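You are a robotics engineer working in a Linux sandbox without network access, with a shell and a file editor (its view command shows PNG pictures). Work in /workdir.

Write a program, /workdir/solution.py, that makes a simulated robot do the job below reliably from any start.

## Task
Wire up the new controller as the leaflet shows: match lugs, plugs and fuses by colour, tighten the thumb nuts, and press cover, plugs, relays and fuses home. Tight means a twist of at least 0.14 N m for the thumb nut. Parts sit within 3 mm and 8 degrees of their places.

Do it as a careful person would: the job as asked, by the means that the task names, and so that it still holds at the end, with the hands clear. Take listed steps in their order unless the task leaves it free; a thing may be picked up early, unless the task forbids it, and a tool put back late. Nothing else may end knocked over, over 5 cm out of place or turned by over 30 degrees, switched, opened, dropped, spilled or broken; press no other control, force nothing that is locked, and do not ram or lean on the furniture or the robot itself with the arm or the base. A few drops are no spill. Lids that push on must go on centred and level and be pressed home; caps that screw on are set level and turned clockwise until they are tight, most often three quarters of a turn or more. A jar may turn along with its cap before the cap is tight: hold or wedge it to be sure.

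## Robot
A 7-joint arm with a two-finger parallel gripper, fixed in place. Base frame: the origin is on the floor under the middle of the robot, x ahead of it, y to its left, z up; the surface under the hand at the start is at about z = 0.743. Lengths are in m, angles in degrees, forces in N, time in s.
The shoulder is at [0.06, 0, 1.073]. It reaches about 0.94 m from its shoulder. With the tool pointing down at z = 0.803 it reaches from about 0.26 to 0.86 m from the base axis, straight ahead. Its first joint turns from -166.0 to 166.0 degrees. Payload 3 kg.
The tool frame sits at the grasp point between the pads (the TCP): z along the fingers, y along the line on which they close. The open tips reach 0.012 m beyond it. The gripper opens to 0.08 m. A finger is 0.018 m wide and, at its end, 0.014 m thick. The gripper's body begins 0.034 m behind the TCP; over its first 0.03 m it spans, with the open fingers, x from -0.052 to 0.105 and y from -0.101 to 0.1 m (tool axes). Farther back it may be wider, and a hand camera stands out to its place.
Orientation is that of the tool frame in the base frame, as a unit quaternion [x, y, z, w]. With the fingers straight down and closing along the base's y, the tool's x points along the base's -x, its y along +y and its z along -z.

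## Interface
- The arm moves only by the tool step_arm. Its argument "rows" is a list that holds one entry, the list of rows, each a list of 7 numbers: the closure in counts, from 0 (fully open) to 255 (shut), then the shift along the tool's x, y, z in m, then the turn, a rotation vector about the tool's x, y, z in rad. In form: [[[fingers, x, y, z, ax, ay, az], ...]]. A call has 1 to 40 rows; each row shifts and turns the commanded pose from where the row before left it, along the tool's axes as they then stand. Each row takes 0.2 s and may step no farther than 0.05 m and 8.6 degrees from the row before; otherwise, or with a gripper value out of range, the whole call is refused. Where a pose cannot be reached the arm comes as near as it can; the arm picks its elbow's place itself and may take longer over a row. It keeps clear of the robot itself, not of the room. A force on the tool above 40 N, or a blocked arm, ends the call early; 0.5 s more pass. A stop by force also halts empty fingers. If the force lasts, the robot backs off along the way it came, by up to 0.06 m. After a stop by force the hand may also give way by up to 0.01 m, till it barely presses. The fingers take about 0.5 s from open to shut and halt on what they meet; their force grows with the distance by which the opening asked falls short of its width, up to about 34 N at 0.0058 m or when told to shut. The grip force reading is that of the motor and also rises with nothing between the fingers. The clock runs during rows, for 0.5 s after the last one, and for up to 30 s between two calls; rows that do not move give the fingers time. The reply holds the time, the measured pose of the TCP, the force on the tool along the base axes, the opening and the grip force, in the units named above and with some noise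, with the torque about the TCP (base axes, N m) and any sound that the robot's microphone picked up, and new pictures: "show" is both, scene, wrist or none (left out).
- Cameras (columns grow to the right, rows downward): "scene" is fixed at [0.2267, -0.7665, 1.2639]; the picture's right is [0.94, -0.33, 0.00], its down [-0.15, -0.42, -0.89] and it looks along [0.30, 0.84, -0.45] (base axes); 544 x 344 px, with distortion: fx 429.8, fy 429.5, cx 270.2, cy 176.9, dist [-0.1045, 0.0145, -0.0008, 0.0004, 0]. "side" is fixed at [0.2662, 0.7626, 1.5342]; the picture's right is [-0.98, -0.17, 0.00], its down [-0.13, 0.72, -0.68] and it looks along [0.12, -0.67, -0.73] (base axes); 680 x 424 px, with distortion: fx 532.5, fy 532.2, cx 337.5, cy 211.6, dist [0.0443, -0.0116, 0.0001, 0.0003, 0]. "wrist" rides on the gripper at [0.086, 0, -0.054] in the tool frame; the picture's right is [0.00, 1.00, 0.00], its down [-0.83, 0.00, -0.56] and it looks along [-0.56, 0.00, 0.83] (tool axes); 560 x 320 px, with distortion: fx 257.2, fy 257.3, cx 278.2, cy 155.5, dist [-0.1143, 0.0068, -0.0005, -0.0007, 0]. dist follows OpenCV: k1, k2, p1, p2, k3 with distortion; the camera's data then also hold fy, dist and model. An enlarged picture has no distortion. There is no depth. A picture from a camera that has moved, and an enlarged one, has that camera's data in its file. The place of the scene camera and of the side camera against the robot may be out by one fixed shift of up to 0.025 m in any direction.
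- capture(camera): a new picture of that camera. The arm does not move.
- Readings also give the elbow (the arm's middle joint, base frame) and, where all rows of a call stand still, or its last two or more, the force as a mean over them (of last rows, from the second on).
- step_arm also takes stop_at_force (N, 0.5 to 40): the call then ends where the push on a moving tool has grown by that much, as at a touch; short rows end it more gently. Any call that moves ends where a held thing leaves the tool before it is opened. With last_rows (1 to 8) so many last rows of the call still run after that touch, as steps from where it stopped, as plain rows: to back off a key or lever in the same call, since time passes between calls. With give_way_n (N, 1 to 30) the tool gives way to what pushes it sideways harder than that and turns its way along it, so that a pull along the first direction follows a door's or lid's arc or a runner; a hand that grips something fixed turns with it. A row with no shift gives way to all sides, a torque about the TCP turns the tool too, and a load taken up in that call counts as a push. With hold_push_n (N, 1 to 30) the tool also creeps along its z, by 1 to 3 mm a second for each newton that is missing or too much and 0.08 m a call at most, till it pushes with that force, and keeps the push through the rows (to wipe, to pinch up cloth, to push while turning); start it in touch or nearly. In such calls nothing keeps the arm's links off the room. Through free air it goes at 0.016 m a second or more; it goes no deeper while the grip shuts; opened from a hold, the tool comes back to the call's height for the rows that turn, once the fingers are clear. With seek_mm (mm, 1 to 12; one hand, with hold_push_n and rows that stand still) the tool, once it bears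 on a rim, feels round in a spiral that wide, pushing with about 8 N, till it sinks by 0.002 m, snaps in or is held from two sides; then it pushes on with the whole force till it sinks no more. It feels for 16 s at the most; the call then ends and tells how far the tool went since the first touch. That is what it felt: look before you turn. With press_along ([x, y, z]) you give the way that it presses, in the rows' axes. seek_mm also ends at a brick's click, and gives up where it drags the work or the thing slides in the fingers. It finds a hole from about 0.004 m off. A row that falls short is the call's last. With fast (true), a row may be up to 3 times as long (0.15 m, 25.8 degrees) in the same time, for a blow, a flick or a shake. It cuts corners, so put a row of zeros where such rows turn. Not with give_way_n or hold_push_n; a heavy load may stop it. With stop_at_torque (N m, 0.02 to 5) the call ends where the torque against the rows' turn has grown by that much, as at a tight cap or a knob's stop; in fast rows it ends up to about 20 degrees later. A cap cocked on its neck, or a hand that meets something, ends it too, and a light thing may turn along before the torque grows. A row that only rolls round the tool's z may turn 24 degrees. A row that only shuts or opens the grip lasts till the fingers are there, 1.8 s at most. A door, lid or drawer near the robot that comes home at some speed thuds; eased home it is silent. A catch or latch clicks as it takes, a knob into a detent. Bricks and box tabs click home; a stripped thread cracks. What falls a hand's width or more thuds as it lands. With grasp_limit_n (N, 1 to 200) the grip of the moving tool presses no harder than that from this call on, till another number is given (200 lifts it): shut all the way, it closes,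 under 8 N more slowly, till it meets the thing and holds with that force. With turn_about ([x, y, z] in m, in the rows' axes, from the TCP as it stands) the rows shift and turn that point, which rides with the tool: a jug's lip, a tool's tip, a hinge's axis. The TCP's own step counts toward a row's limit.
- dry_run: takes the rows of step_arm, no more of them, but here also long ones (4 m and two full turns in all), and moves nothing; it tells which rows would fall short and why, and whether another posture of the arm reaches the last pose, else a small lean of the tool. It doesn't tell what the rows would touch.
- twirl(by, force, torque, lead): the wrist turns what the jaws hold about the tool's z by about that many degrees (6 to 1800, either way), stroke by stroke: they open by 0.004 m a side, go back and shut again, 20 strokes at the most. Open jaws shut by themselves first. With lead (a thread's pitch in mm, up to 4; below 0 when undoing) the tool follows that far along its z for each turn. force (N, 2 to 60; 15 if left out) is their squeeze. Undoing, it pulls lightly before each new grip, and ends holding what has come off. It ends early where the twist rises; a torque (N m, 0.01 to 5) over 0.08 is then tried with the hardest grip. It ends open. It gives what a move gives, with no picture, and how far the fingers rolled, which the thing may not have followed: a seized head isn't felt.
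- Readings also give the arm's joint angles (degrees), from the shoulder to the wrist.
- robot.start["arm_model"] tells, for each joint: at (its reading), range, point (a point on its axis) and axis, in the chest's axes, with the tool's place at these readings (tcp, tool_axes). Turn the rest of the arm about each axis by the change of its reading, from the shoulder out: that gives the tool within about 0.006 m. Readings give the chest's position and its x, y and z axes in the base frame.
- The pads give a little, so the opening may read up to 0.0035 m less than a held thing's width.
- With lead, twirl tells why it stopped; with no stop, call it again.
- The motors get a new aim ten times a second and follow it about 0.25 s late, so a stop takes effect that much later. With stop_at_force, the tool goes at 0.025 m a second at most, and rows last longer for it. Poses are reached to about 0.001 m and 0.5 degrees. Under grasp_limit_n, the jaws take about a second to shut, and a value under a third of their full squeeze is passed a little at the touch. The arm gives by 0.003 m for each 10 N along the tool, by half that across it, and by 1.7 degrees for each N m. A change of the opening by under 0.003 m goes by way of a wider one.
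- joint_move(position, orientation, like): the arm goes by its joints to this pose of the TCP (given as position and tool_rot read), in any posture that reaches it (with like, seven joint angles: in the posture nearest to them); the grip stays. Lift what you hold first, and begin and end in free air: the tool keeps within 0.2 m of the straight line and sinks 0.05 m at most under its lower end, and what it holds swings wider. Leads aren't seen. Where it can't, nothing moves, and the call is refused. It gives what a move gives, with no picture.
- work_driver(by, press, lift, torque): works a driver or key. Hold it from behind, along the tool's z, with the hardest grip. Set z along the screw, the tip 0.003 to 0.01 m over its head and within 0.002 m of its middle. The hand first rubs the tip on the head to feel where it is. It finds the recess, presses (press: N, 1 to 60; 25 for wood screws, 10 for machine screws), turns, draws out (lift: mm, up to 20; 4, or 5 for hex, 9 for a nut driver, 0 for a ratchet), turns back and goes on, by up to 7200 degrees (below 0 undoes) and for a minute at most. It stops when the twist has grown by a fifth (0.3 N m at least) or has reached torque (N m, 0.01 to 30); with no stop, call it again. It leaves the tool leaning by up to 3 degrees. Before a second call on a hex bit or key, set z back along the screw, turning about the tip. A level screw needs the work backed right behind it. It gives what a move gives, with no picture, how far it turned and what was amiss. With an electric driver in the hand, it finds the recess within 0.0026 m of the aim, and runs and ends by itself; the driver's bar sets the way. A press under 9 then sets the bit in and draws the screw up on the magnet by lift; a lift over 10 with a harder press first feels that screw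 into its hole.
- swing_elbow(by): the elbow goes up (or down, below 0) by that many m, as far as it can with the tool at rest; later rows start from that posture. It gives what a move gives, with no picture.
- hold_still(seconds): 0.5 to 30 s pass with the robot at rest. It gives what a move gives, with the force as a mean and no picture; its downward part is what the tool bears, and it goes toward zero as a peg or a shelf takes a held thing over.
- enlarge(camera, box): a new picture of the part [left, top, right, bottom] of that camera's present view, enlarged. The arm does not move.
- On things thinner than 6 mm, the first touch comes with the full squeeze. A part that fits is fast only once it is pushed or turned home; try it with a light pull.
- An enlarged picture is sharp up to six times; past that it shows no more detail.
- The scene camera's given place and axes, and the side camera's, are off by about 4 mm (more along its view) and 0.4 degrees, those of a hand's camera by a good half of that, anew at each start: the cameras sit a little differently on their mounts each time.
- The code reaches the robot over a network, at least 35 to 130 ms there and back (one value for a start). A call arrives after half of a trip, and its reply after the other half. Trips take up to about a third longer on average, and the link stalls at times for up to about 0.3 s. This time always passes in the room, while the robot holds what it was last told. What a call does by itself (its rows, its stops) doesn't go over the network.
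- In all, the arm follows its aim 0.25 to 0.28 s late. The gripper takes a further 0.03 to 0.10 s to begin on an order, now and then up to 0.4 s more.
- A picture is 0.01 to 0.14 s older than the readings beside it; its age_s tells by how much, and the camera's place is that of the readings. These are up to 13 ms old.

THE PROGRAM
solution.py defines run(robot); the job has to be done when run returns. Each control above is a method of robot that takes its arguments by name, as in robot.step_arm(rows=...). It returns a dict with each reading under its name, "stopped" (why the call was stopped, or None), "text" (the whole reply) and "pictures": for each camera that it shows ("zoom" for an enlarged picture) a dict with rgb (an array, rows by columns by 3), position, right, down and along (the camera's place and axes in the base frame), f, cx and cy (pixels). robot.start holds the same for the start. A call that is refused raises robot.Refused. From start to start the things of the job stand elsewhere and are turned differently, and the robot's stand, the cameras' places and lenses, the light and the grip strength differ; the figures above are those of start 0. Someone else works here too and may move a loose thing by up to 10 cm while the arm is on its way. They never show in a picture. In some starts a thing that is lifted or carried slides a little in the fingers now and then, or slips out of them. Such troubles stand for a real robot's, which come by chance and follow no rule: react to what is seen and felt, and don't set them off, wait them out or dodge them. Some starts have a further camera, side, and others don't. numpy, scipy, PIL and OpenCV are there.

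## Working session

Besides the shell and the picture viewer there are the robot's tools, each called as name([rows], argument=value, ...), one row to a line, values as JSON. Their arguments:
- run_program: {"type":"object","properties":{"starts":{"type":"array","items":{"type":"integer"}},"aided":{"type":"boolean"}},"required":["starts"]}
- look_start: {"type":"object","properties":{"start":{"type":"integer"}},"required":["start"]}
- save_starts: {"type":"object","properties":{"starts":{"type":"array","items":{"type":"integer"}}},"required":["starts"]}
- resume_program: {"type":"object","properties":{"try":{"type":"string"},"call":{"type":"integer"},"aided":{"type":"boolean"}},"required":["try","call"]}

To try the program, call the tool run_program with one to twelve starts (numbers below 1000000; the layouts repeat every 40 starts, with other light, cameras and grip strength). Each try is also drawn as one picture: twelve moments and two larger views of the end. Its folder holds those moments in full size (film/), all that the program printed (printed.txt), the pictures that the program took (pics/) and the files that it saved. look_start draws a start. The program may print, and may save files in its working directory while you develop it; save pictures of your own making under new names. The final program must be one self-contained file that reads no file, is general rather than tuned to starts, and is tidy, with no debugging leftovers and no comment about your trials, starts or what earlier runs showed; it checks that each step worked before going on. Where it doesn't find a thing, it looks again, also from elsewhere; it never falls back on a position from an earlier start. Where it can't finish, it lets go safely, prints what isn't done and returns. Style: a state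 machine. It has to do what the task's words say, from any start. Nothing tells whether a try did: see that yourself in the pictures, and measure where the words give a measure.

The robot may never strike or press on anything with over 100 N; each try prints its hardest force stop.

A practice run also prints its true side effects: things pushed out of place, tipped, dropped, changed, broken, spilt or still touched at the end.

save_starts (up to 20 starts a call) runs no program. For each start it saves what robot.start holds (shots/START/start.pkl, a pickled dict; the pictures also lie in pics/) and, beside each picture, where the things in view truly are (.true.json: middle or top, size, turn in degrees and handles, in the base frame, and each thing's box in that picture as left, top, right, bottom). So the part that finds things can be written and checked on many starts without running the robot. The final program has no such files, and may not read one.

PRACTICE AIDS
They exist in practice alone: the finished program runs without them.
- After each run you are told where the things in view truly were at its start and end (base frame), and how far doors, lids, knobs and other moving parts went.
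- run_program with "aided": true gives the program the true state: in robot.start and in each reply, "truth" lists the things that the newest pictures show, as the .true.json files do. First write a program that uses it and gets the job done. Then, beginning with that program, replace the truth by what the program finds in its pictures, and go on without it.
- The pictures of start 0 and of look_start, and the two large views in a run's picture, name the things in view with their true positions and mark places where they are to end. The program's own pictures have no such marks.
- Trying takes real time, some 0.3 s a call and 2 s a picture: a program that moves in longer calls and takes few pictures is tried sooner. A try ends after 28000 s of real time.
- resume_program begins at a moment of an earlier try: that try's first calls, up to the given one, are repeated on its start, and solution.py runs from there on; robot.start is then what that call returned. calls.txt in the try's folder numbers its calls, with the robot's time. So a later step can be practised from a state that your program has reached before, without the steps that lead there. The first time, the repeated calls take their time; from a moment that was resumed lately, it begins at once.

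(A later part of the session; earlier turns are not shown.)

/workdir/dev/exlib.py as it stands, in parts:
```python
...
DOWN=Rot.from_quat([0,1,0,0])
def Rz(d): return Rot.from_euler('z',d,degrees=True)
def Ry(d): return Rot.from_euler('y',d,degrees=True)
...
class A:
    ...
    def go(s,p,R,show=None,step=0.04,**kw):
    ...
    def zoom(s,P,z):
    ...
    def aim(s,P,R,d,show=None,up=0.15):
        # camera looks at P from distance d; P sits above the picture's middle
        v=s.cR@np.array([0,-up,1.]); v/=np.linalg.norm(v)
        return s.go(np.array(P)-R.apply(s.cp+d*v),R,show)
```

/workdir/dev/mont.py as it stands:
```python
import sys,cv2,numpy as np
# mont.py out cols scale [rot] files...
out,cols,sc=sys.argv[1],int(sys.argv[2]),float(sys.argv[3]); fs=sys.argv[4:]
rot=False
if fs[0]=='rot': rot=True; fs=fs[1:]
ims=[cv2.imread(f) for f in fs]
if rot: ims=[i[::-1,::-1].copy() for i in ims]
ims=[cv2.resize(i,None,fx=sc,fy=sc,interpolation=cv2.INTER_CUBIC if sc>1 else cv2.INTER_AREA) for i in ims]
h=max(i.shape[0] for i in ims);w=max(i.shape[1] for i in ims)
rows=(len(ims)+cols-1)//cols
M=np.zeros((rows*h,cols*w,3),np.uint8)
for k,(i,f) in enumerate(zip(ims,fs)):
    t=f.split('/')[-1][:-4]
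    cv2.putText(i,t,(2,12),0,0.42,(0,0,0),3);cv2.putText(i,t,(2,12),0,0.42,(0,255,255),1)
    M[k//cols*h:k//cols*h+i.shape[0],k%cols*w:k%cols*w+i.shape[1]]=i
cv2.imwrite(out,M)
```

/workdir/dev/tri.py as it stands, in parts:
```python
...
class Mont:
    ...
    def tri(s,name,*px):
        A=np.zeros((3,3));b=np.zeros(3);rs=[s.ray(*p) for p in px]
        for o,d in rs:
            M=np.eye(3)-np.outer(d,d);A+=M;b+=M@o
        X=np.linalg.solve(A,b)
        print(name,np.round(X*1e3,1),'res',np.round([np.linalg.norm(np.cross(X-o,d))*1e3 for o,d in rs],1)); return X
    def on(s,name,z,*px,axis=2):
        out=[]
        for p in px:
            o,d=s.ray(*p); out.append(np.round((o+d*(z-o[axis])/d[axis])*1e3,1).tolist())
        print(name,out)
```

```bash
cd /workdir; mkdir -p src; cat > src/00_head.py <<'E'
"""Wires up the controller: lugs, thumb nuts, cover, plugs, relays and fuses.

Lengths are in millimetres and angles in degrees; metres appear only where the
robot is called. Poses are 4 x 4 matrices. The board frame has its origin on the
board under the middle stud, x towards the controller and y towards the red stud.
"""
import itertools

import cv2
import numpy as np
from scipy.spatial import ConvexHull
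from scipy.spatial.transform import Rotation
E
cat > src/10_geom.py <<'E'
# --------------------------------------------------------------------------- poses

X, Y, Z = np.eye(3)


def unit(v):
    v = np.asarray(v, float)
    return v / (np.linalg.norm(v, axis=-1, keepdims=True) + 1e-12)


def norm(v):
    return float(np.linalg.norm(v))


def shift(*offset):
    pose = np.eye(4)
    pose[:3, 3] = np.ravel(offset)
    return pose


def turn(axis, degrees):
    pose = np.eye(4)
    pose[:3, :3] = Rotation.from_rotvec(np.radians(degrees) * np.asarray(axis, float)).as_matrix()
    return pose


def twist(v):
    """The pose for a shift v[:3] and a rotation vector v[3:]."""
    return shift(v[:3]) @ turn(v[3:], 1.0)


def untwist(pose):
    return np.r_[pose[:3, 3], Rotation.from_matrix(pose[:3, :3]).as_rotvec(degrees=True)]


def inverse(pose):
    out = np.eye(4)
    out[:3, :3] = pose[:3, :3].T
    out[:3, 3] = -pose[:3, :3].T @ pose[:3, 3]
    return out


def apply(pose, points):
    return np.asarray(points, float) @ pose[:3, :3].T + pose[:3, 3]


def placed(pose, position):
    out = pose.copy()
    out[:3, 3] = position
    return out


def frame(position, x_axis, z_axis):
    z_axis = unit(z_axis)
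    y_axis = unit(np.cross(z_axis, x_axis))
    pose = shift(position)
    pose[:3, :3] = np.column_stack([np.cross(y_axis, z_axis), y_axis, z_axis])
    return pose


def blend(a, b, share):
    rotation = untwist(inverse(a) @ b)[3:]
    return placed(a @ turn(rotation, share), a[:3, 3] + share * (b[:3, 3] - a[:3, 3]))


def gap(a, b):
    """Distance and angle between two poses."""
    v = untwist(inverse(a) @ b)
    return norm(v[:3]), norm(v[3:])


def heading(v):
    return float(np.degrees(np.arctan2(v[1], v[0])))


def wrap(degrees):
    return (degrees + 180.0) % 360.0 - 180.0


def angle_between(a, b):
    return float(np.degrees(np.arccos(np.clip(unit(a) @ unit(b), -1, 1))))


# --------------------------------------------------------------------------- shapes

class Solid:
    """A convex body. Its edges count in a picture where they are sharp or form its outline."""

    def __init__(self, corners, colour=None, traced=True):
        hull = ConvexHull(np.asarray(corners, float))
        self.corners = hull.points[hull.vertices]
        self.planes = np.unique(np.round(hull.equations, 5), axis=0)
        self.colour = colour
        self.edges = []
        for face, others in enumerate(hull.neighbors if traced else []):
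            for k, other in enumerate(others):
                n1, n2 = hull.equations[face, :3], hull.equations[other, :3]
                if other > face and n1 @ n2 < 0.9999:
                    self.edges.append((*hull.points[np.delete(hull.simplices[face], k)], n1, n2))

    def depth(self, points):
        """About how far outside the points lie; below zero they are inside."""
        return (points @ self.planes[:, :3].T + self.planes[:, 3]).max(axis=1)

    def hides(self, points, eye, grow=-0.05):
        near = points @ self.planes[:, :3].T + self.planes[:, 3] - grow
        rate = (eye - points) @ self.planes[:, :3].T
        cross = -near / np.where(np.abs(rate) < 1e-9, 1e-9, rate)
        enter = np.where(rate < -1e-9, cross, 0.0).max(axis=1)
        leave = np.where(rate < -1e-9, 1.0, cross).min(axis=1)
        return np.maximum(enter, 0.0) < np.minimum(leave, 1.0)


def span(extent):
    return (-extent / 2, extent / 2) if np.isscalar(extent) else extent


def box(x, y, z, colour=None, bevel=0.0, at=(0, 0, 0), traced=True):
    """A box from three extents, each a centred length or a pair of limits."""
    limits = np.array([span(x), span(y), span(z)], float) + [bevel, -bevel]
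    signs = np.array(list(itertools.product((-1, 1), repeat=3)))
    corners = np.array(list(itertools.product(*limits)))
    if bevel:
        fan = unit([v for v in itertools.product((0, 1), repeat=3) if any(v)])
        corners = (corners[:, None] + bevel * signs[:, None] * fan).reshape(-1, 3)
    return Solid(corners + at, colour, traced)


def circle(radius, z, count=24):
    angles = np.arange(count) * 2 * np.pi / count
    return np.column_stack([radius * np.cos(angles), radius * np.sin(angles), np.full(count, float(z))])


def rectangle(x, y, z):
    (x0, x1), (y0, y1) = span(x), span(y)
    return np.array([(x0, y0, z), (x1, y0, z), (x1, y1, z), (x0, y1, z)], float)


def cylinder(radius, z, colour=None, at=(0, 0, 0), traced=True):
    return Solid(np.vstack([circle(radius, h, 24 if traced else 10) for h in z]) + at, colour, traced)


class Shape:
    """Solids, with outlines drawn on their upper faces, as points along all their edges."""

    def __init__(self, solids, outlines=(), spacing=1.2):
        self.solids = list(solids)
        self.corners = np.vstack([s.corners for s in self.solids])
        edges = [(*e, e[2] @ e[3] < 0.5, k) for k, s in enumerate(self.solids) for e in s.edges]
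        for loop in outlines:
            edges += [(a, b, Z, Z, True, -1) for a, b in zip(loop, np.roll(loop, 1, axis=0))]
        rows = []
        for a, b, n1, n2, sharp, owner in edges:
            count = int(norm(b - a) / spacing + 0.4)
            rows += [np.r_[a + (b - a) * (i + 0.5) / count, unit(b - a), n1, n2, sharp, owner]
                     for i in range(count)]
        table = np.array(rows).reshape(-1, 14)
        self.points, self.tangents, self.n1, self.n2 = (table[:, i:i + 3] for i in (0, 3, 6, 9))
        self.sharp, self.owner = table[:, 12] > 0, table[:, 13].astype(int)

    def hides(self, points, eye, grow=-0.05):
        hidden = np.zeros(len(points), bool)
        for solid in self.solids:
            hidden |= solid.hides(points, eye, grow)
        return hidden

    def depth(self, points):
        return np.min([s.depth(points) for s in self.solids], axis=0)

    def visible(self, view, pose, screens=()):
        """Indices of the edge points that the view shows."""
        eye = apply(inverse(pose), view.eye)
        sight = unit(eye - self.points)
        f1, f2 = (sight * self.n1).sum(axis=1), (sight * self.n2).sum(axis=1)
        shown = ((f1 > 0) != (f2 > 0)) | (self.sharp & (np.minimum(f1, f2) > 0.08))
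        index = np.flatnonzero(shown & view.shows(apply(pose, self.points), 3))
        index = index[~self.hides(self.points[index], eye)]
        for shape, place in [*screens, *view.screens]:
            local = inverse(place)
            index = index[~shape.hides(apply(local @ pose, self.points[index]), apply(local, view.eye), 0.3)]
        return index
E
cat > src/20_view.py <<'E'
# --------------------------------------------------------------------------- pictures

class Mount:
    """How a camera really sits, compared with the place that the robot gives for it."""

    def __init__(self):
        self.error = np.eye(4)
        self.scale = 1.0
        self.to_work = np.eye(4)


class View:
    """A picture without distortion, with its camera."""

    def __init__(self, picture, mount, screens=()):
        self.f = float(picture["f"])
        self.centre = np.array([picture["cx"], picture["cy"]], float)
        rgb = np.ascontiguousarray(picture["rgb"])
        if picture.get("dist") is not None:
            wanted = np.array([[self.f, 0, self.centre[0]], [0, self.f, self.centre[1]], [0, 0, 1]])
            given = wanted.copy()
            given[1, 1] = picture.get("fy", self.f)
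            rgb = cv2.undistort(rgb, given, np.asarray(picture["dist"], float), None, wanted)
        self.rgb = rgb.astype(np.float32)
        self.size = np.array(rgb.shape[1::-1])
        self.given = frame(1000 * np.asarray(picture["position"]), picture["right"], picture["along"])
        self.mount = mount
        self.screens = list(screens)

    @property
    def pose(self):
        return self.mount.to_work @ self.given @ self.mount.error

    @property
    def eye(self):
        return self.pose[:3, 3]

    def project(self, points):
        local = apply(inverse(self.pose), points)
        return self.f * self.mount.scale * local[..., :2] / np.maximum(local[..., 2:], 1.0) + self.centre

    def shows(self, points, margin=0):
        pixels = self.project(points)
        return ((pixels >= margin) & (pixels <= self.size - 1 - margin)).all(axis=-1)

    def rays(self, pixels):
        flat = (np.asarray(pixels, float) - self.centre) / (self.f * self.mount.scale)
        return unit(np.concatenate([flat, np.ones_like(flat[..., :1])], axis=-1) @ self.pose[:3, :3].T)

    def at_height(self, pixels, z):
        rays = self.rays(pixels)
        return self.eye + rays * (z - self.eye[2]) / rays[..., 2:]

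    def pixels_per_mm(self, point):
        return self.f / norm(self.eye - point)

    def sample(self, pixels, image=None):
        pixels = np.asarray(pixels, np.float32)
        return cv2.remap(self.rgb if image is None else image, pixels[..., 0], pixels[..., 1],
                         cv2.INTER_LINEAR, borderMode=cv2.BORDER_REPLICATE)


class EdgeMatch:
    """The picture's edges that lie nearest to those of a shape, within a reach in pixels."""

    def __init__(self, view, shape, pose, reach, screens=()):
        self.view = view
        self.index = shape.visible(view, pose, screens)
        self.points = shape.points[self.index]
        pixels = view.project(apply(pose, self.points))
        along = unit(view.project(apply(pose, self.points + 0.1 * shape.tangents[self.index])) - pixels)
        self.normals = along[:, ::-1] * (1, -1)
        self.found, self.weight = pixels, np.zeros(len(pixels))
        if not len(pixels):
            return
        step = max(0.5, reach / 16)
        offsets = np.arange(-reach - 3 * step, reach + 3.5 * step, step)
        line = pixels[:, None] + offsets[:, None] * self.normals[:, None]
        profile = np.sqrt(np.mean([view.sample(line + s * along[:, None]) for s in (-2, -1, 0, 1, 2)], axis=0) + 8)
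        slope = np.linalg.norm(profile[:, 4:] + profile[:, 3:-1] - profile[:, 1:-3] - profile[:, :-4], axis=2)
        offsets = offsets[3:-3]
        left, middle, right = slope[:, :-2], slope[:, 1:-1], slope[:, 2:]
        score = np.sqrt(middle) * (middle >= left) * (middle > right) * np.exp(-0.8 * (offsets / reach) ** 2)
        best = (np.arange(len(pixels)), score.argmax(axis=1))
        bend = np.maximum(2 * middle[best] - left[best] - right[best], 1e-6)
        offset = offsets[best[1]] + step * np.clip(0.5 * (right[best] - left[best]) / bend, -0.5, 0.5)
        self.found = pixels + offset[:, None] * self.normals
        self.weight = np.clip((middle[best] - 0.5) / 2.0, 0, 1) * (score[best] > 0)

    def errors(self, pose):
        return ((self.view.project(apply(pose, self.points)) - self.found) * self.normals).sum(axis=1)


def robust_step(errors, count, weight, spread, prior=None):
    """Least squares with outliers over `count` small changes. prior(change) gives further, plain errors."""
    def linear(function):
        base = function(np.zeros(count))
        return base, np.column_stack([(function(0.01 * e) - base) / 0.01 for e in np.eye(count)])

    base, slope = linear(errors)
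    held, held_slope = linear(prior or (lambda change: 0.01 * change))
    change = np.zeros(count)
    for width in (4, 2.5, 1.5, 1, 1):
        w = weight / (1 + ((base + slope @ change) / (width * spread)) ** 2) ** 2 / (4 * spread ** 2)
        change = -np.linalg.solve((slope.T * w) @ slope + held_slope.T @ held_slope + 1e-6 * np.eye(count),
                                  (slope.T * w) @ base + held_slope.T @ held)
    return change
E
cat > dev/lib.py <<'E'
import glob,json,sys,os
for f in sorted(glob.glob('/workdir/src/*.py')):
    exec(compile(open(f).read(),f,'exec'))
def load(f,mount,screens=()):
    j=json.load(open(f[:-3]+'json')); j['rgb']=cv2.imread(f)[:,:,::-1]
    v=View(j,mount,screens); v.name=f; return v
def draw(view,items,sc=2,rot=True,screens=()):
    im=cv2.resize(np.clip(view.rgb[:,:,::-1],0,255).astype(np.uint8),None,fx=sc,fy=sc,interpolation=cv2.INTER_CUBIC)
    for k,(shape,pose) in enumerate(items):
        i=shape.visible(view,pose,screens)
        for p in view.project(apply(pose,shape.points[i])):
            q=(p+0.5)*sc-0.5
            cv2.circle(im,(int(q[0]*16),int(q[1]*16)),14,[(0,255,0),(255,255,0),(255,0,255)][k%3],-1,cv2.LINE_AA,4)
    return im[::-1,::-1].copy() if rot else im
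def sheet(ims,cols,out='/tmp/m.png',labels=None):
    h=max(i.shape[0] for i in ims);w=max(i.shape[1] for i in ims)
    M=np.zeros(((len(ims)+cols-1)//cols*h,cols*w,3),np.uint8)
    for k,i in enumerate(ims):
        if i.ndim==2: i=cv2.cvtColor(i,cv2.COLOR_GRAY2BGR)
        i=np.ascontiguousarray(i)
        if labels:
            cv2.putText(i,str(labels[k]),(2,13),0,0.45,(0,0,0),3);cv2.putText(i,str(labels[k]),(2,13),0,0.45,(0,255,255),1)
        M[k//cols*h:k//cols*h+i.shape[0],k%cols*w:k%cols*w+i.shape[1]]=i
    cv2.imwrite(out,M)
E
python3 - <<'E'
import sys; sys.path.insert(0,'/workdir/dev')
from lib import *
import pickle
o=[]
for s in range(40):
    d=pickle.load(open(f'/workdir/shots/{s}/start.pkl','rb'))
    T=shift(1000*np.array(d['position'])); T[:3,:3]=Rotation.from_quat(d['tool_rot']).as_matrix()
    w=d['pictures']['wrist']
    o.append(np.r_[untwist(inverse(T)@View(w,Mount()).given@turn(Z,-90)),w['f'],w['fy'],w['cx'],w['cy'],w['dist'][0],heading(-T[:3,0])])
np.set_printoptions(suppress=True,precision=3,linewidth=150)
print(np.mean(o,0),np.std(o,0),sep='\n')
from tri import *
m=Mont([f'/workdir/runs/006_start0/pics/0{k}_zoom.png' for k in (39,41,46,48,50,53,55,59,63,68,72,74,81,84,89)],3)
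m.tri('relay2 far right',(1590,462),(178,831),(310,1523),(209,1015))
m.on('relay',0.762,(1248,462),(1371,462),(1371,594),(1238,594),(1467,462),(1590,462),(1604,594),(1471,594))
m.tri('green hold far right',(384,695),(398,1192),(199,1304))
m.tri('green hold near left',(272,739),(319,1094),(236,1416))
E
```

```text
[ 85.57   -0.094 -54.066   0.005 -34.231   0.02  257.2   257.3   278.2   155.5    -0.114   0.009]
[0.679 0.671 0.174 0.055 0.055 0.056 0.    0.    0.    0.    0.    0.03 ]
relay2 far right [ 351.2 -179.3  766. ] res [1.1 1.1 0.9 1. ]
relay [[352.3, -89.4, 762.0], [352.4, -122.4, 762.0], [317.4, -123.0, 762.0], [317.4, -89.9, 762.0], [352.5, -148.2, 762.0], [352.6, -181.3, 762.0], [317.5, -181.1, 762.0], [317.5, -147.9, 762.0]]
green hold far right [ 391.4 -234.   762.6] res [1.4 1.  0.8]
green hold near left [ 376.6 -203.9  762.4] res [0.5 0.6 0.8]
```

```bash
cd /workdir; cat dev/exlib.py > solution.py; cat >> solution.py <<'E'
def run(robot):
    a=A(robot)
    log=[]
    def shot(P,R,d,z):
        a.aim(P,R,d); r=a.zoom(P,z)
        q=dict(r['pictures']['zoom']); q.pop('rgb')
        log.append(({k:v for k,v in a.last.items() if k!='pictures'},q,{k:v for k,v in r.items() if k!='pictures'}))
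    for yaw,tilt in ((0,40),(0,-5),(90,0),(-80,0),(0,80)):
        R=Rz(yaw)*Ry(tilt)*DOWN
        a.go([0.45,0.2,0.98],R)
        for P,z in (([0.37,0.22,0.75],3.5),([0.431,0.317,0.756],4.5),([0.37,0.35,0.76],3),([0.30,0.24,0.75],4.5),([0.479,0.241,0.748],5),([0.53,0.416,0.752],3),([0.485,-0.168,0.749],5)):
            shot(P,R,0.22,z)
    a.go([0.45,0.2,0.98],DOWN)
    for yaw,tilt in ((0,40),(90,0),(0,70)):
        R=Rz(yaw)*Ry(tilt)*DOWN
        shot([0.622,0.416,0.752],R,0.3,1.5)
    pickle.dump(log,open('log.pkl','wb'))
E
```

```text
(no output)
```

run_program(starts=[1])

```text
start 1: the program crashed; ended at 79 s after 73 calls; force stops 1, the hardest at 44 N; side effects: none; picture: runs/007_start1/film.png
truly, at the start (base frame, m): red power lug middle [0.602, 0.255, 0.748], turned -97.0 degrees; yellow power lug middle [0.573, 0.19, 0.748], turned 79.0 degrees; green power lug middle [0.53, 0.214, 0.748], turned -94.0 degrees; blue power lug middle [0.479, 0.241, 0.748], turned -83.0 degrees; black power lug middle [0.458, 0.075, 0.749], turned -71.0 degrees; thumb nut middle [0.3, 0.387, 0.75], turned -64.0 degrees; thumb nut middle [0.315, 0.335, 0.75], turned -92.0 degrees; thumb nut middle [0.268, 0.309, 0.75], turned -31.0 degrees; thumb nut middle [0.301, 0.256, 0.75], turned -86.0 degrees; thumb nut middle [0.289, 0.209, 0.75], turned -118.0 degrees; terminal cover middle [0.622, 0.416, 0.752], turned -1.0 degrees; white throttle plug middle [0.485, -0.168, 0.749], turned 4.0 degrees; orange hall plug middle [0.534, -0.203, 0.749], turned -4.0 degrees; purple brake plug middle [0.581, -0.178, 0.749], turned 4.0 degrees; power relay middle [0.37, 0.37, 0.765], turned -90.0 degrees; power relay middle [0.431, 0.317, 0.756],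 turned 90.0 degrees
truly, at the end (base frame, m): yellow power lug middle [0.594, 0.19, 0.748], turned 86.0 degrees; green power lug middle [0.493, 0.217, 0.748], turned -77.0 degrees; blue power lug middle [0.475, 0.239, 0.748], turned -85.0 degrees; black power lug middle [0.458, 0.075, 0.749], turned -71.0 degrees; thumb nut middle [0.3, 0.387, 0.75], turned -64.0 degrees; thumb nut middle [0.315, 0.335, 0.75], turned -92.0 degrees; thumb nut middle [0.268, 0.309, 0.75], turned -31.0 degrees; thumb nut middle [0.301, 0.256, 0.75], turned -86.0 degrees; thumb nut middle [0.289, 0.209, 0.75], turned -118.0 degrees; terminal cover middle [0.622, 0.416, 0.752], turned -1.0 degrees; white throttle plug middle [0.485, -0.168, 0.749], turned 4.0 degrees; orange hall plug middle [0.534, -0.203, 0.749], turned -4.0 degrees; purple brake plug middle [0.581, -0.178, 0.749], turned 4.0 degrees; power relay middle [0.37, 0.37, 0.765], turned -90.0 degrees; power relay middle [0.431, 0.317, 0.756], turned 90.0 degrees; large orange fuse middle [0.37, 0.262, 0.761], turned 0.0 degrees
s; it has an f, cx and cy of its own 1257.6 285.8 349.7 (318, 560, 3) []
err mm [-0.2  0.8  0.4] [ 0.09 -0.07  0.02] None
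[185, 64, 372, 171] 2.88 times; it has an f, cx and cy of its own 742.0 278.7 272.4 (318, 560, 3) []
err mm [ 0.5 -2.2 -1.7] [-0.03  0.32  0.02] None
[222, 84, 334, 148] 4.89 times; it has an f, cx and cy of its own 1257.6 280.7 354.4 (318, 560, 3) []
err mm [ 0.2  0.5 -0.1] [-0.07 -0.46  0.09] None
err mm [-4.1  1.2 11. ] [0.61 0.02 0.52] stopped in row 6: the force on the tool passed its limit at 44 N (the readings are from after the stop); the commanded pose is now the measured one
[199, 85, 359, 176] 3.43 times; it has an f, cx and cy of its own 881.4 276.9 246.7 (318, 560, 3) []
err mm [-55.3 -82.1   3.6] [0.78 0.02 0.5 ] stopped in row 2: the arm was blocked; the commanded pose is now the measured one
[333, 132, 457, 203] 4.10 times; it has an f, cx and cy of its own 1054.4 -225.9 105.7 (318, 560, 3) []
err mm [   5.3 -109.6    0.6] [0.54 0.18 0.6 ] stopped in row 2: the arm was blocked; the commanded pose is now the measured one
[310, 62, 497, 168] 2.58 times; it has an f, cx and cy of its own 664.7 -82.3 277.7 (318, 560, 3) []
err mm [ 4.2 -0.1  3.4] [-0.07 -1.77  0.09] None
[216, 77, 340, 148] 4.39 times; it has an f, cx and cy of its own 1128.8 280.6 350.7 (318, 560, 3) []
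err mm [-100.4    1.6    5.6] [ 0.5  -2.02  1.01] stopped in row 3: the arm was blocked (hand on something outside); the commanded pose is now the measured one
[221, 191, 333, 255] 4.79 times; it has an f, cx and cy of its own 1233.1 285.7 -170.4 (318, 560, 3) []
err mm [-161.8 -169.3   10.5] [ 0.47 -1.2   0.69] stopped in row 1: the arm was blocked (hand on something outside); the commanded pose is now the measured one
Traceback (most recent call last):
  File "solution.py", line 55, in run
    shot(P,R,0.22,z)
    ~~~~^^^^^^^^^^^^
  File "solution.py", line 48, in shot
    a.aim(P,R,d); r=a.zoom(P,z)
                    ~~~~~~^^^^^
  File "solution.py", line 36, in zoom
    r=s.r.enlarge(camera='wrist',box=box)
Refused: 659 is not a number from 0 to 560
```

```bash
cd /workdir; d=$(ls -d runs/* | tail -1); echo $d; ls $d; python3 - $d <<'E'
import sys; sys.path.insert(0,'/workdir/dev')
from lib import *
import pickle
np.set_printoptions(suppress=True,precision=2,linewidth=150)
L=pickle.load(open(sys.argv[1]+'/log.pkl','rb'))
print(L[0][2])
for d,w,r in L[::3]:
    T=shift(1000*np.array(d['position'])); T[:3,:3]=Rotation.from_quat(d['tool_rot']).as_matrix()
    G=frame(1000*w['position'],w['right'],w['along'])
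    print(untwist(inverse(T)@G@turn(Z,-90)),G[:3,3]-apply(T,[85.6,0,-54.07]))
E
python3 dev/mont.py /tmp/m.png 3 1.0 rot $(ls $d/pics/*zoom.png | sed -n '1p;2p;8,14p;15,16p;19,20p;23p;27p;30p;32,36p')
```

```text
runs/007_start1
calls.txt
film
film.png
pics
printed.txt
solution.pyTraceback (most recent call last):
  File "<stdin>", line 5, in <module>
FileNotFoundError: [Errno 2] No such file or directory: 'runs/007_start1/log.pkl'
```

View /tmp/m.png

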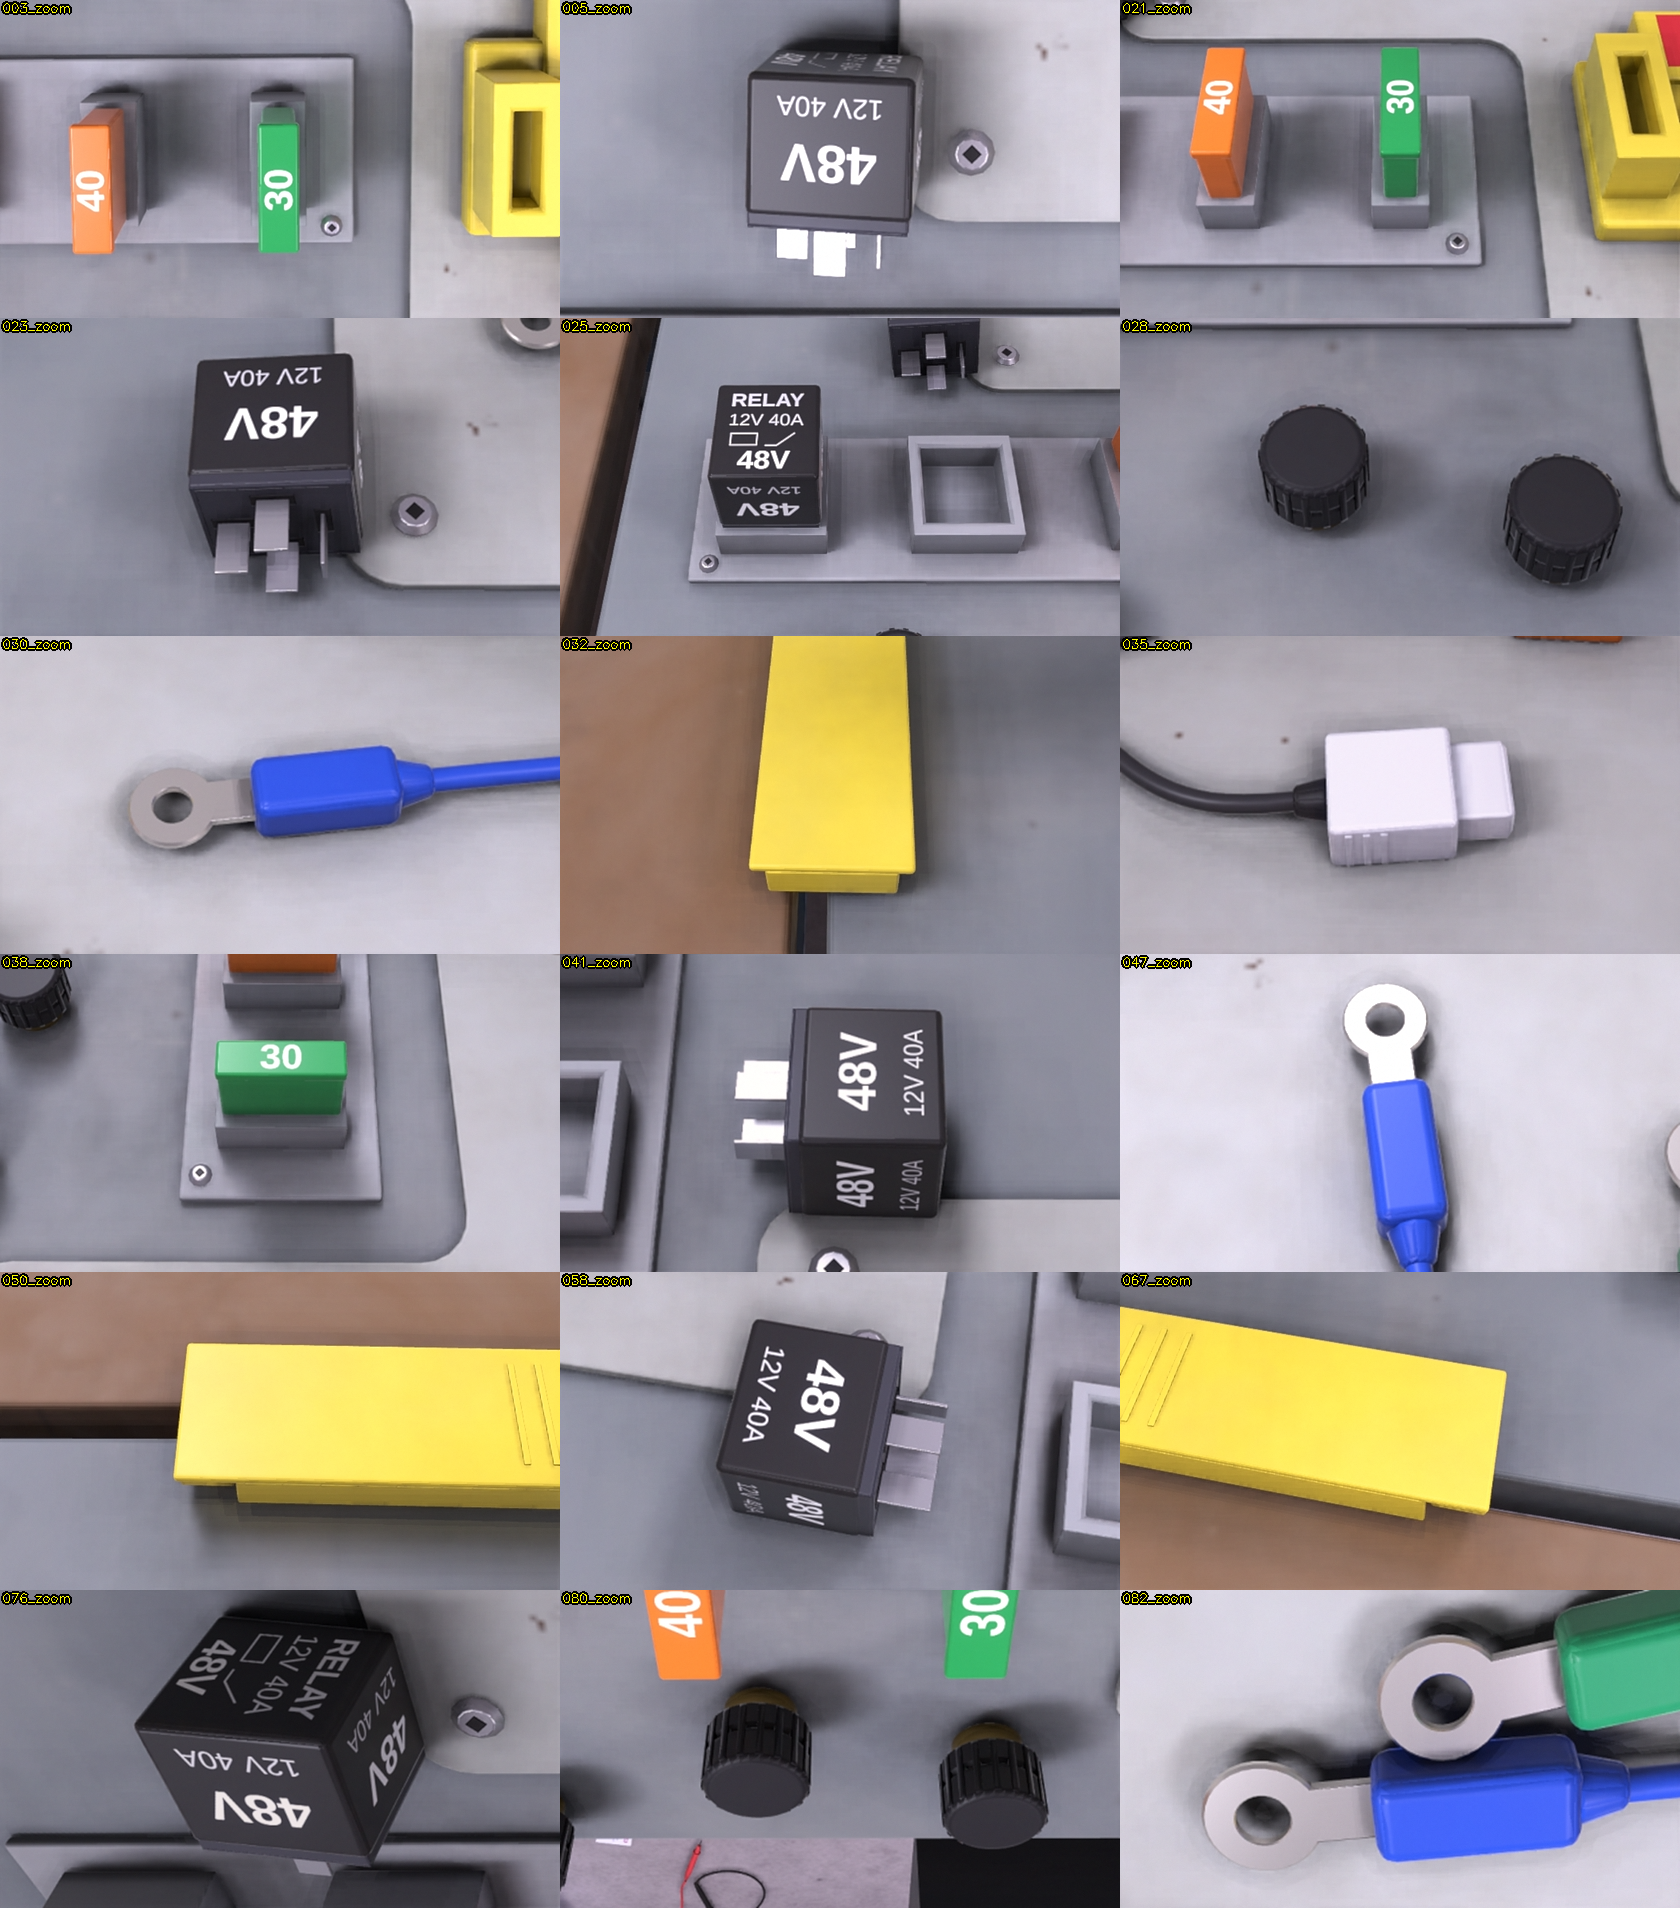

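```bash
cd /workdir; cat > dev/measure.py <<'E'
# parametric measuring of dimensions: outlines given as functions of parameters
from lib import *
np.set_printoptions(suppress=True,precision=2,linewidth=150)
class Lines:
    """segments (a,b); fixed counts"""
    def __init__(s,segs,counts,occ=None):
        s.points=np.vstack([a+(b-a)*((np.arange(n)+1)/(n+1))[:,None] for (a,b),n in zip(segs,counts)])
        s.tangents=np.vstack([np.tile(unit(b-a),(n,1)) for (a,b),n in zip(segs,counts)]); s.occ=occ
    def visible(s,view,pose,screens=()):
        i=np.flatnonzero(view.shows(apply(pose,s.points),4))
        if s.occ is not None: i=i[~s.occ.hides(s.points[i],apply(inverse(pose),view.eye),-0.2)]
        return i
def loop(p): return list(zip(p,np.roll(p,1,axis=0)))
def measure(views,segf,par,occf=None,setup=None,reaches=(10,7,5,3,2,2,2),fixed=(),sp=1.5):
    keys=[k for k in par if k not in fixed]
    counts=[max(1,int(norm(b-a)/sp)) for a,b in segf(par)]
    for reach in reaches:
        T=setup(par) if setup else np.eye(4)
        L=Lines(segf(par),counts,occf(par) if occf else None)
        ms=[EdgeMatch(v,L,T,reach) for v in views]
        def err(c):
            q=dict(par); q.update({k:par[k]+d for k,d in zip(keys,c)})
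            T=setup(q) if setup else np.eye(4); P=Lines(segf(q),counts).points
            for m in ms: m.points=P[m.index]
            return np.concatenate([m.errors(T) for m in ms])
        w=np.concatenate([m.weight for m in ms])
        c=robust_step(err,len(keys),w,max(0.5,reach/4))
        e=err(c)
        par.update({k:par[k]+d for k,d in zip(keys,c)})
    print('n',len(e),'med',np.median(np.abs(e[w>.5])).round(3),' '.join(f'{k}={par[k]:.2f}' for k in keys))
    T=setup(par) if setup else np.eye(4)
    return Lines(segf(par),counts,occf(par) if occf else None),T,ms
E
cat > dev/m_board.py <<'E'
from measure import *
mount=Mount()
views=[load(f,mount) for f in sorted(glob.glob('/workdir/runs/006_start0/pics/*zoom.png'))[2:]]+[load(f,mount) for f in sorted(glob.glob('/workdir/runs/005_start0/pics/*zoom.png'))[4:10]]
par=dict(tx=0,ty=0,tz=0,rx=0,ry=0,rz=0,s=0,yaw=0,lx=29,ly=0,lp=42,lw=18,lh=29,lz=13.5,
 tx0=0,ty0=0,tp=113,tw=36,th=15.5,tzz=31,
 px=47.5,py=-186,pp=38.5,pw=18.5,ph=24,pz=24.5,
 rx0=-40,ry0=-186,rp=58,rw=33,rh=32,rzz=23.5,
 fx=-15,fy=-270.5,fp=25,fw=24,fh=40,fz=0.2,hw=15,hh=30.5,hz=21,hx=-15,hy=-270.5,
 sx=0,sy=0,sp=42,sr=2.3,sz=27,gr=7.7,gz=16,
 )
def segf(p):
    s=[]
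    for k in (-2,-1,0,2): s+=loop(rectangle(p['lw'],p['lh'],p['lz'])+(p['lx'],p['ly']+k*p['lp'],0))
    for k in (-1,1): s+=loop(rectangle(p['tw'],p['th'],p['tzz'])+(p['tx0'],p['ty0']+k*p['tp'],0))
    for k in (-1,0,1): s+=loop(rectangle(p['pw'],p['ph'],p['pz'])+(p['px'],p['py']+k*p['pp'],0))
    for k in (-.5,.5): s+=loop(rectangle(p['rw'],p['rh'],p['rzz'])+(p['rx0'],p['ry0']+k*p['rp'],0))
    for k in (-1,1): s+=loop(rectangle(p['fw'],p['fh'],p['fz'])+(p['fx']+k*p['fp'],p['fy'],0))
    for k in (-1,1): s+=loop(rectangle(p['hw'],p['hh'],p['hz'])+(p['hx']+k*p['fp'],p['hy'],0))
    for k in range(-2,3):
        s+=loop(circle(p['sr'],p['sz'],12)+(p['sx'],p['sy']+k*p['sp'],0))
        s+=loop(circle(p['gr'],p['gz'],24)+(p['sx'],p['sy']+k*p['sp'],0))
    return s
def occf(p): return Shape([box(p['hw'],p['hh'],(0,p['hz']),at=(p['hx']+k*p['fp'],p['hy'],0)) for k in (-1,1)])
def setup(p):
    mount.error=twist([p[k] for k in ('tx','ty','tz','rx','ry','rz')]); mount.scale=1+p['s']/100
    return shift(375,51,743)@turn(Z,p['yaw'])
if __name__=='__main__':
    measure(views,segf,par,occf,setup,reaches=(14,10,8),fixed=[k for k in par if k not in ('tx','ty','tz','rx','ry','rz')])
    L,T,ms=measure(views,segf,par,occf,setup,reaches=(7,6,5,4,3,2,2,2))
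    for m in ms:
        e=m.errors(T); k=(m.weight>.5)&(abs(e)<1)
        if k.sum()>30: print(m.view.name[-12:-9],np.linalg.lstsq(m.normals[k],e[k],rcond=None)[0],end='; ')
    sheet([draw(views[i],[(L,T)],1.4) for i in (0,4,9,15,17,28)],2)
E
cd dev; python3 m_board.py
```

```text
n 6825 med 1.487 tx=0.15 ty=-0.55 tz=1.83 rx=-0.17 ry=-0.18 rz=0.16
n 6843 med 0.314 tx=-0.80 ty=1.16 tz=3.75 rx=0.40 ry=0.01 rz=0.06 s=0.32 yaw=-0.00 lx=28.53 ly=-0.29 lp=42.01 lw=17.95 lh=27.84 lz=11.92 tx0=-0.51 ty0=-0.29 tp=113.02 tw=35.77 th=15.84 tzz=29.20 px=47.63 py=-186.41 pp=38.00 pw=17.82 ph=22.92 pz=23.27 rx0=-40.24 ry0=-186.79 rp=57.13 rw=33.98 rh=32.05 rzz=21.41 fx=-15.34 fy=-270.38 fp=24.97 fw=24.02 fh=40.03 fz=-0.63 hw=13.59 hh=31.71 hz=17.37 hx=-15.16 hy=-270.30 sx=-0.43 sy=-0.25 sp=42.02 sr=2.05 sz=26.26 gr=7.71 gz=16.63
046 [-0.15 -0.18]; 048 [-0.09 -0.24]; 050 [0.36 0.02]; 053 [-0.02 -0.36]; 055 [0.03 0.22]; 059 [-0.25  0.08]; 061 [0.04 0.37]; 063 [-0.31 -0.6 ]; 065 [0.06 0.1 ]; 068 [0.33 0.09]; 072 [ 0.27 -0.35]; 074 [0.77 0.13]; 076 [0.05 0.03]; 078 [-0.13 -0.17]; 081 [-0.05  0.24]; 084 [-0.29 -0.26]; 087 [-0.21 -0.04]; 089 [-0.23  0.13]; 091 [-0.24  0.15]; 094 [ 0.12 -0.03]; 097 [-0.69 -0.01]; 100 [-0.01  0.2 ]; 102 [0.19 0.1 ]; 104 [-0.52  0.16]; 106 [0.32 0.04]; 007 [0.52 0.11]; 010 [-0.06 -0.1 ]; 012 [-0.26  0.03]; 014 [-0.2   0.17]; 017 [ 0.09 -0.46]; 
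```

View /tmp/m.png

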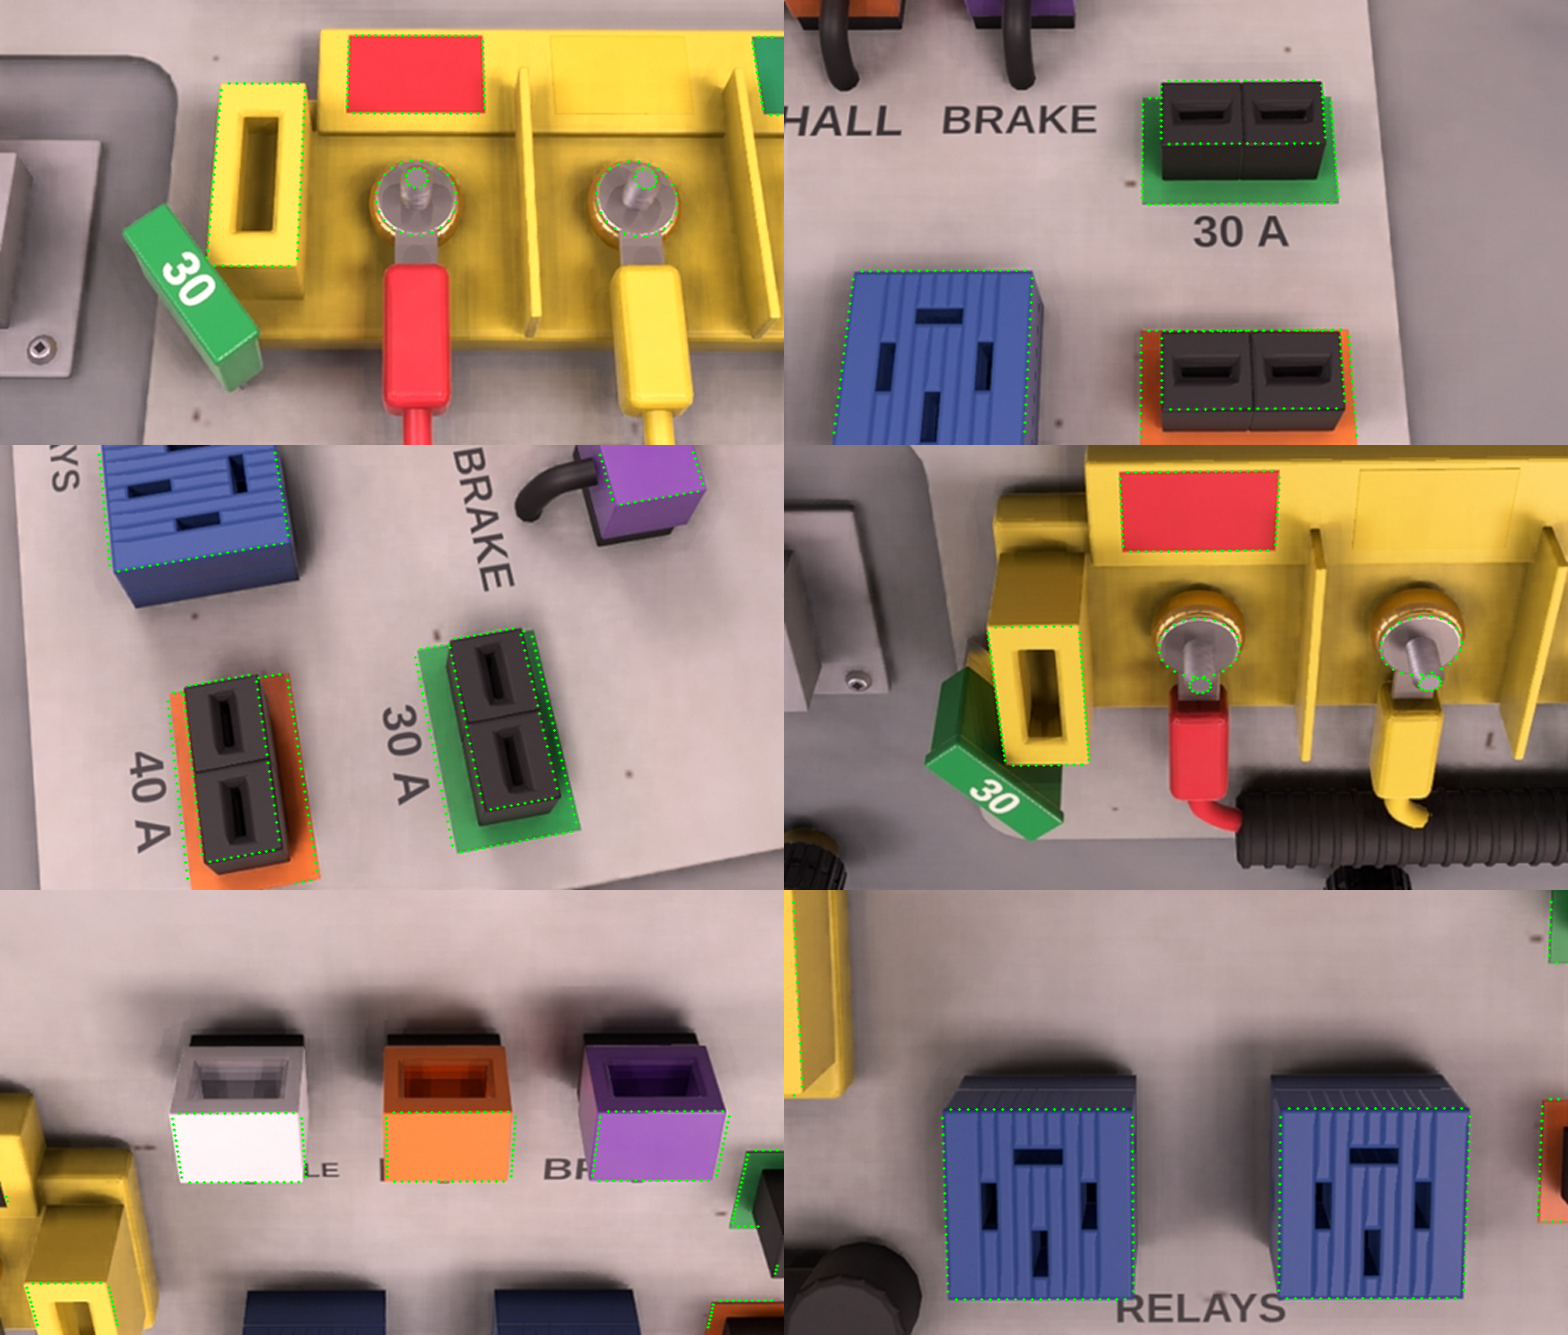

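```bash
cd /workdir/dev; cat > m_board2.py <<'E'
from m_board import *
import m_board
from tri import Mont
for kv in "tx=-0.80 ty=1.16 tz=3.75 rx=0.40 ry=0.01 rz=0.06 s=0.32 yaw=-0.00 lx=28.53 ly=-0.29 lp=42.01 lw=17.95 lh=27.84 lz=11.92 tx0=-0.51 ty0=-0.29 tp=113.02 tw=35.77 th=15.84 tzz=29.20 px=47.63 py=-186.41 pp=38.00 pw=17.82 ph=22.92 pz=23.27 rx0=-40.24 ry0=-186.79 rp=57.13 rw=33.98 rh=32.05 rzz=21.41 fx=-15.34 fy=-270.38 fp=24.97 fw=24.02 fh=40.03 fz=-0.63 hw=14 hh=31.2 hz=20.3 hx=-15.3 hy=-270.30 sx=-0.43 sy=-0.25 sp=42.02 sr=2.05 sz=26.26 gr=7.71 gz=16.63".split():
    k,v=kv.split('='); par[k]=float(v)
par.update(ay=0,cx=0,cy=0,ccx=0,ccy=0)
extra={}
def project(self, points):
    local = apply(inverse(self.pose), points)
    return self.f * self.mount.scale * np.array([1,1+extra['ay']/100])* (local[..., :2] / np.maximum(local[..., 2:], 1.0)+np.array([extra['ccx'],extra['ccy']])/257) + self.centre
View.project=project
def setup2(p):
    extra.update(p); return setup(p)
for fixed in (('ay','cx','cy','ccx','ccy'),('cx','cy','ccx','ccy'),('cx','cy')):
    L,T,ms=measure(views,segf,par,occf,setup2,reaches=(4,3,2,2,2),fixed=fixed)
    o=[]
    for m in ms:
        e=m.errors(T); k=(m.weight>.5)&(abs(e)<1)
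        if k.sum()>30: o.append(np.linalg.lstsq(m.normals[k],e[k],rcond=None)[0])
    print(np.std(o,0))
par.update(s=0,ay=0,ccx=0,ccy=0)
L,T,ms=measure(views,segf,par,occf,setup2,reaches=(4,3,2,2,2),fixed=('s','ay','cx','cy','ccx','ccy'))
E
python3 m_board2.py
```

```text
n 6645 med 0.314 tx=-0.82 ty=1.15 tz=3.89 rx=0.39 ry=0.02 rz=0.06 s=0.26 yaw=-0.00 lx=28.53 ly=-0.29 lp=42.01 lw=17.95 lh=27.85 lz=11.92 tx0=-0.51 ty0=-0.29 tp=113.02 tw=35.77 th=15.84 tzz=29.20 px=47.64 py=-186.41 pp=38.00 pw=17.82 ph=22.92 pz=23.27 rx0=-40.24 ry0=-186.79 rp=57.13 rw=33.98 rh=32.05 rzz=21.41 fx=-15.34 fy=-270.38 fp=24.97 fw=24.02 fh=40.03 fz=-0.63 hw=13.59 hh=31.71 hz=17.38 hx=-15.16 hy=-270.30 sx=-0.43 sy=-0.25 sp=42.02 sr=2.05 sz=26.26 gr=7.71 gz=16.63
[0.3  0.22]
n 6665 med 0.316 tx=-0.84 ty=1.15 tz=3.92 rx=0.40 ry=0.02 rz=0.06 s=0.23 yaw=-0.00 lx=28.52 ly=-0.29 lp=42.01 lw=17.94 lh=27.84 lz=11.93 tx0=-0.51 ty0=-0.29 tp=113.02 tw=35.76 th=15.84 tzz=29.19 px=47.64 py=-186.41 pp=38.00 pw=17.81 ph=22.93 pz=23.26 rx0=-40.24 ry0=-186.79 rp=57.13 rw=33.99 rh=32.06 rzz=21.40 fx=-15.33 fy=-270.38 fp=24.96 fw=24.01 fh=40.03 fz=-0.61 hw=13.57 hh=31.72 hz=17.38 hx=-15.15 hy=-270.30 sx=-0.43 sy=-0.25 sp=42.02 sr=2.05 sz=26.25 gr=7.70 gz=16.63 ay=0.08
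[0.29 0.23]
n 6668 med 0.315 tx=-0.95 ty=0.89 tz=4.96 rx=0.76 ry=0.03 rz=0.07 s=-0.15 yaw=-0.01 lx=28.52 ly=-0.28 lp=42.01 lw=17.93 lh=27.86 lz=11.96 tx0=-0.52 ty0=-0.29 tp=113.03 tw=35.74 th=15.84 tzz=29.17 px=47.64 py=-186.41 pp=37.99 pw=17.82 ph=22.93 pz=23.27 rx0=-40.24 ry0=-186.79 rp=57.13 rw=34.00 rh=32.06 rzz=21.43 fx=-15.31 fy=-270.38 fp=24.96 fw=24.01 fh=40.04 fz=-0.59 hw=13.58 hh=31.72 hz=17.38 hx=-15.15 hy=-270.31 sx=-0.43 sy=-0.26 sp=42.02 sr=2.05 sz=26.25 gr=7.70 gz=16.63 ay=0.18 ccx=-0.10 ccy=-1.87
[0.29 0.23]
n 6654 med 0.359 tx=-1.13 ty=-0.78 tz=6.29 rx=0.15 ry=0.11 rz=0.06 yaw=-0.01 lx=28.41 ly=-0.17 lp=42.01 lw=17.87 lh=27.84 lz=10.44 tx0=-0.65 ty0=-0.19 tp=113.02 tw=35.73 th=15.86 tzz=27.64 px=47.48 py=-186.29 pp=37.91 pw=17.96 ph=22.87 pz=21.72 rx0=-40.17 ry0=-186.74 rp=57.11 rw=33.98 rh=32.06 rzz=19.07 fx=-15.05 fy=-270.37 fp=24.99 fw=23.85 fh=40.13 fz=-3.00 hw=13.77 hh=31.99 hz=14.31 hx=-14.97 hy=-270.36 sx=-0.33 sy=-0.07 sp=42.02 sr=2.52 sz=25.83 gr=7.85 gz=15.63
```

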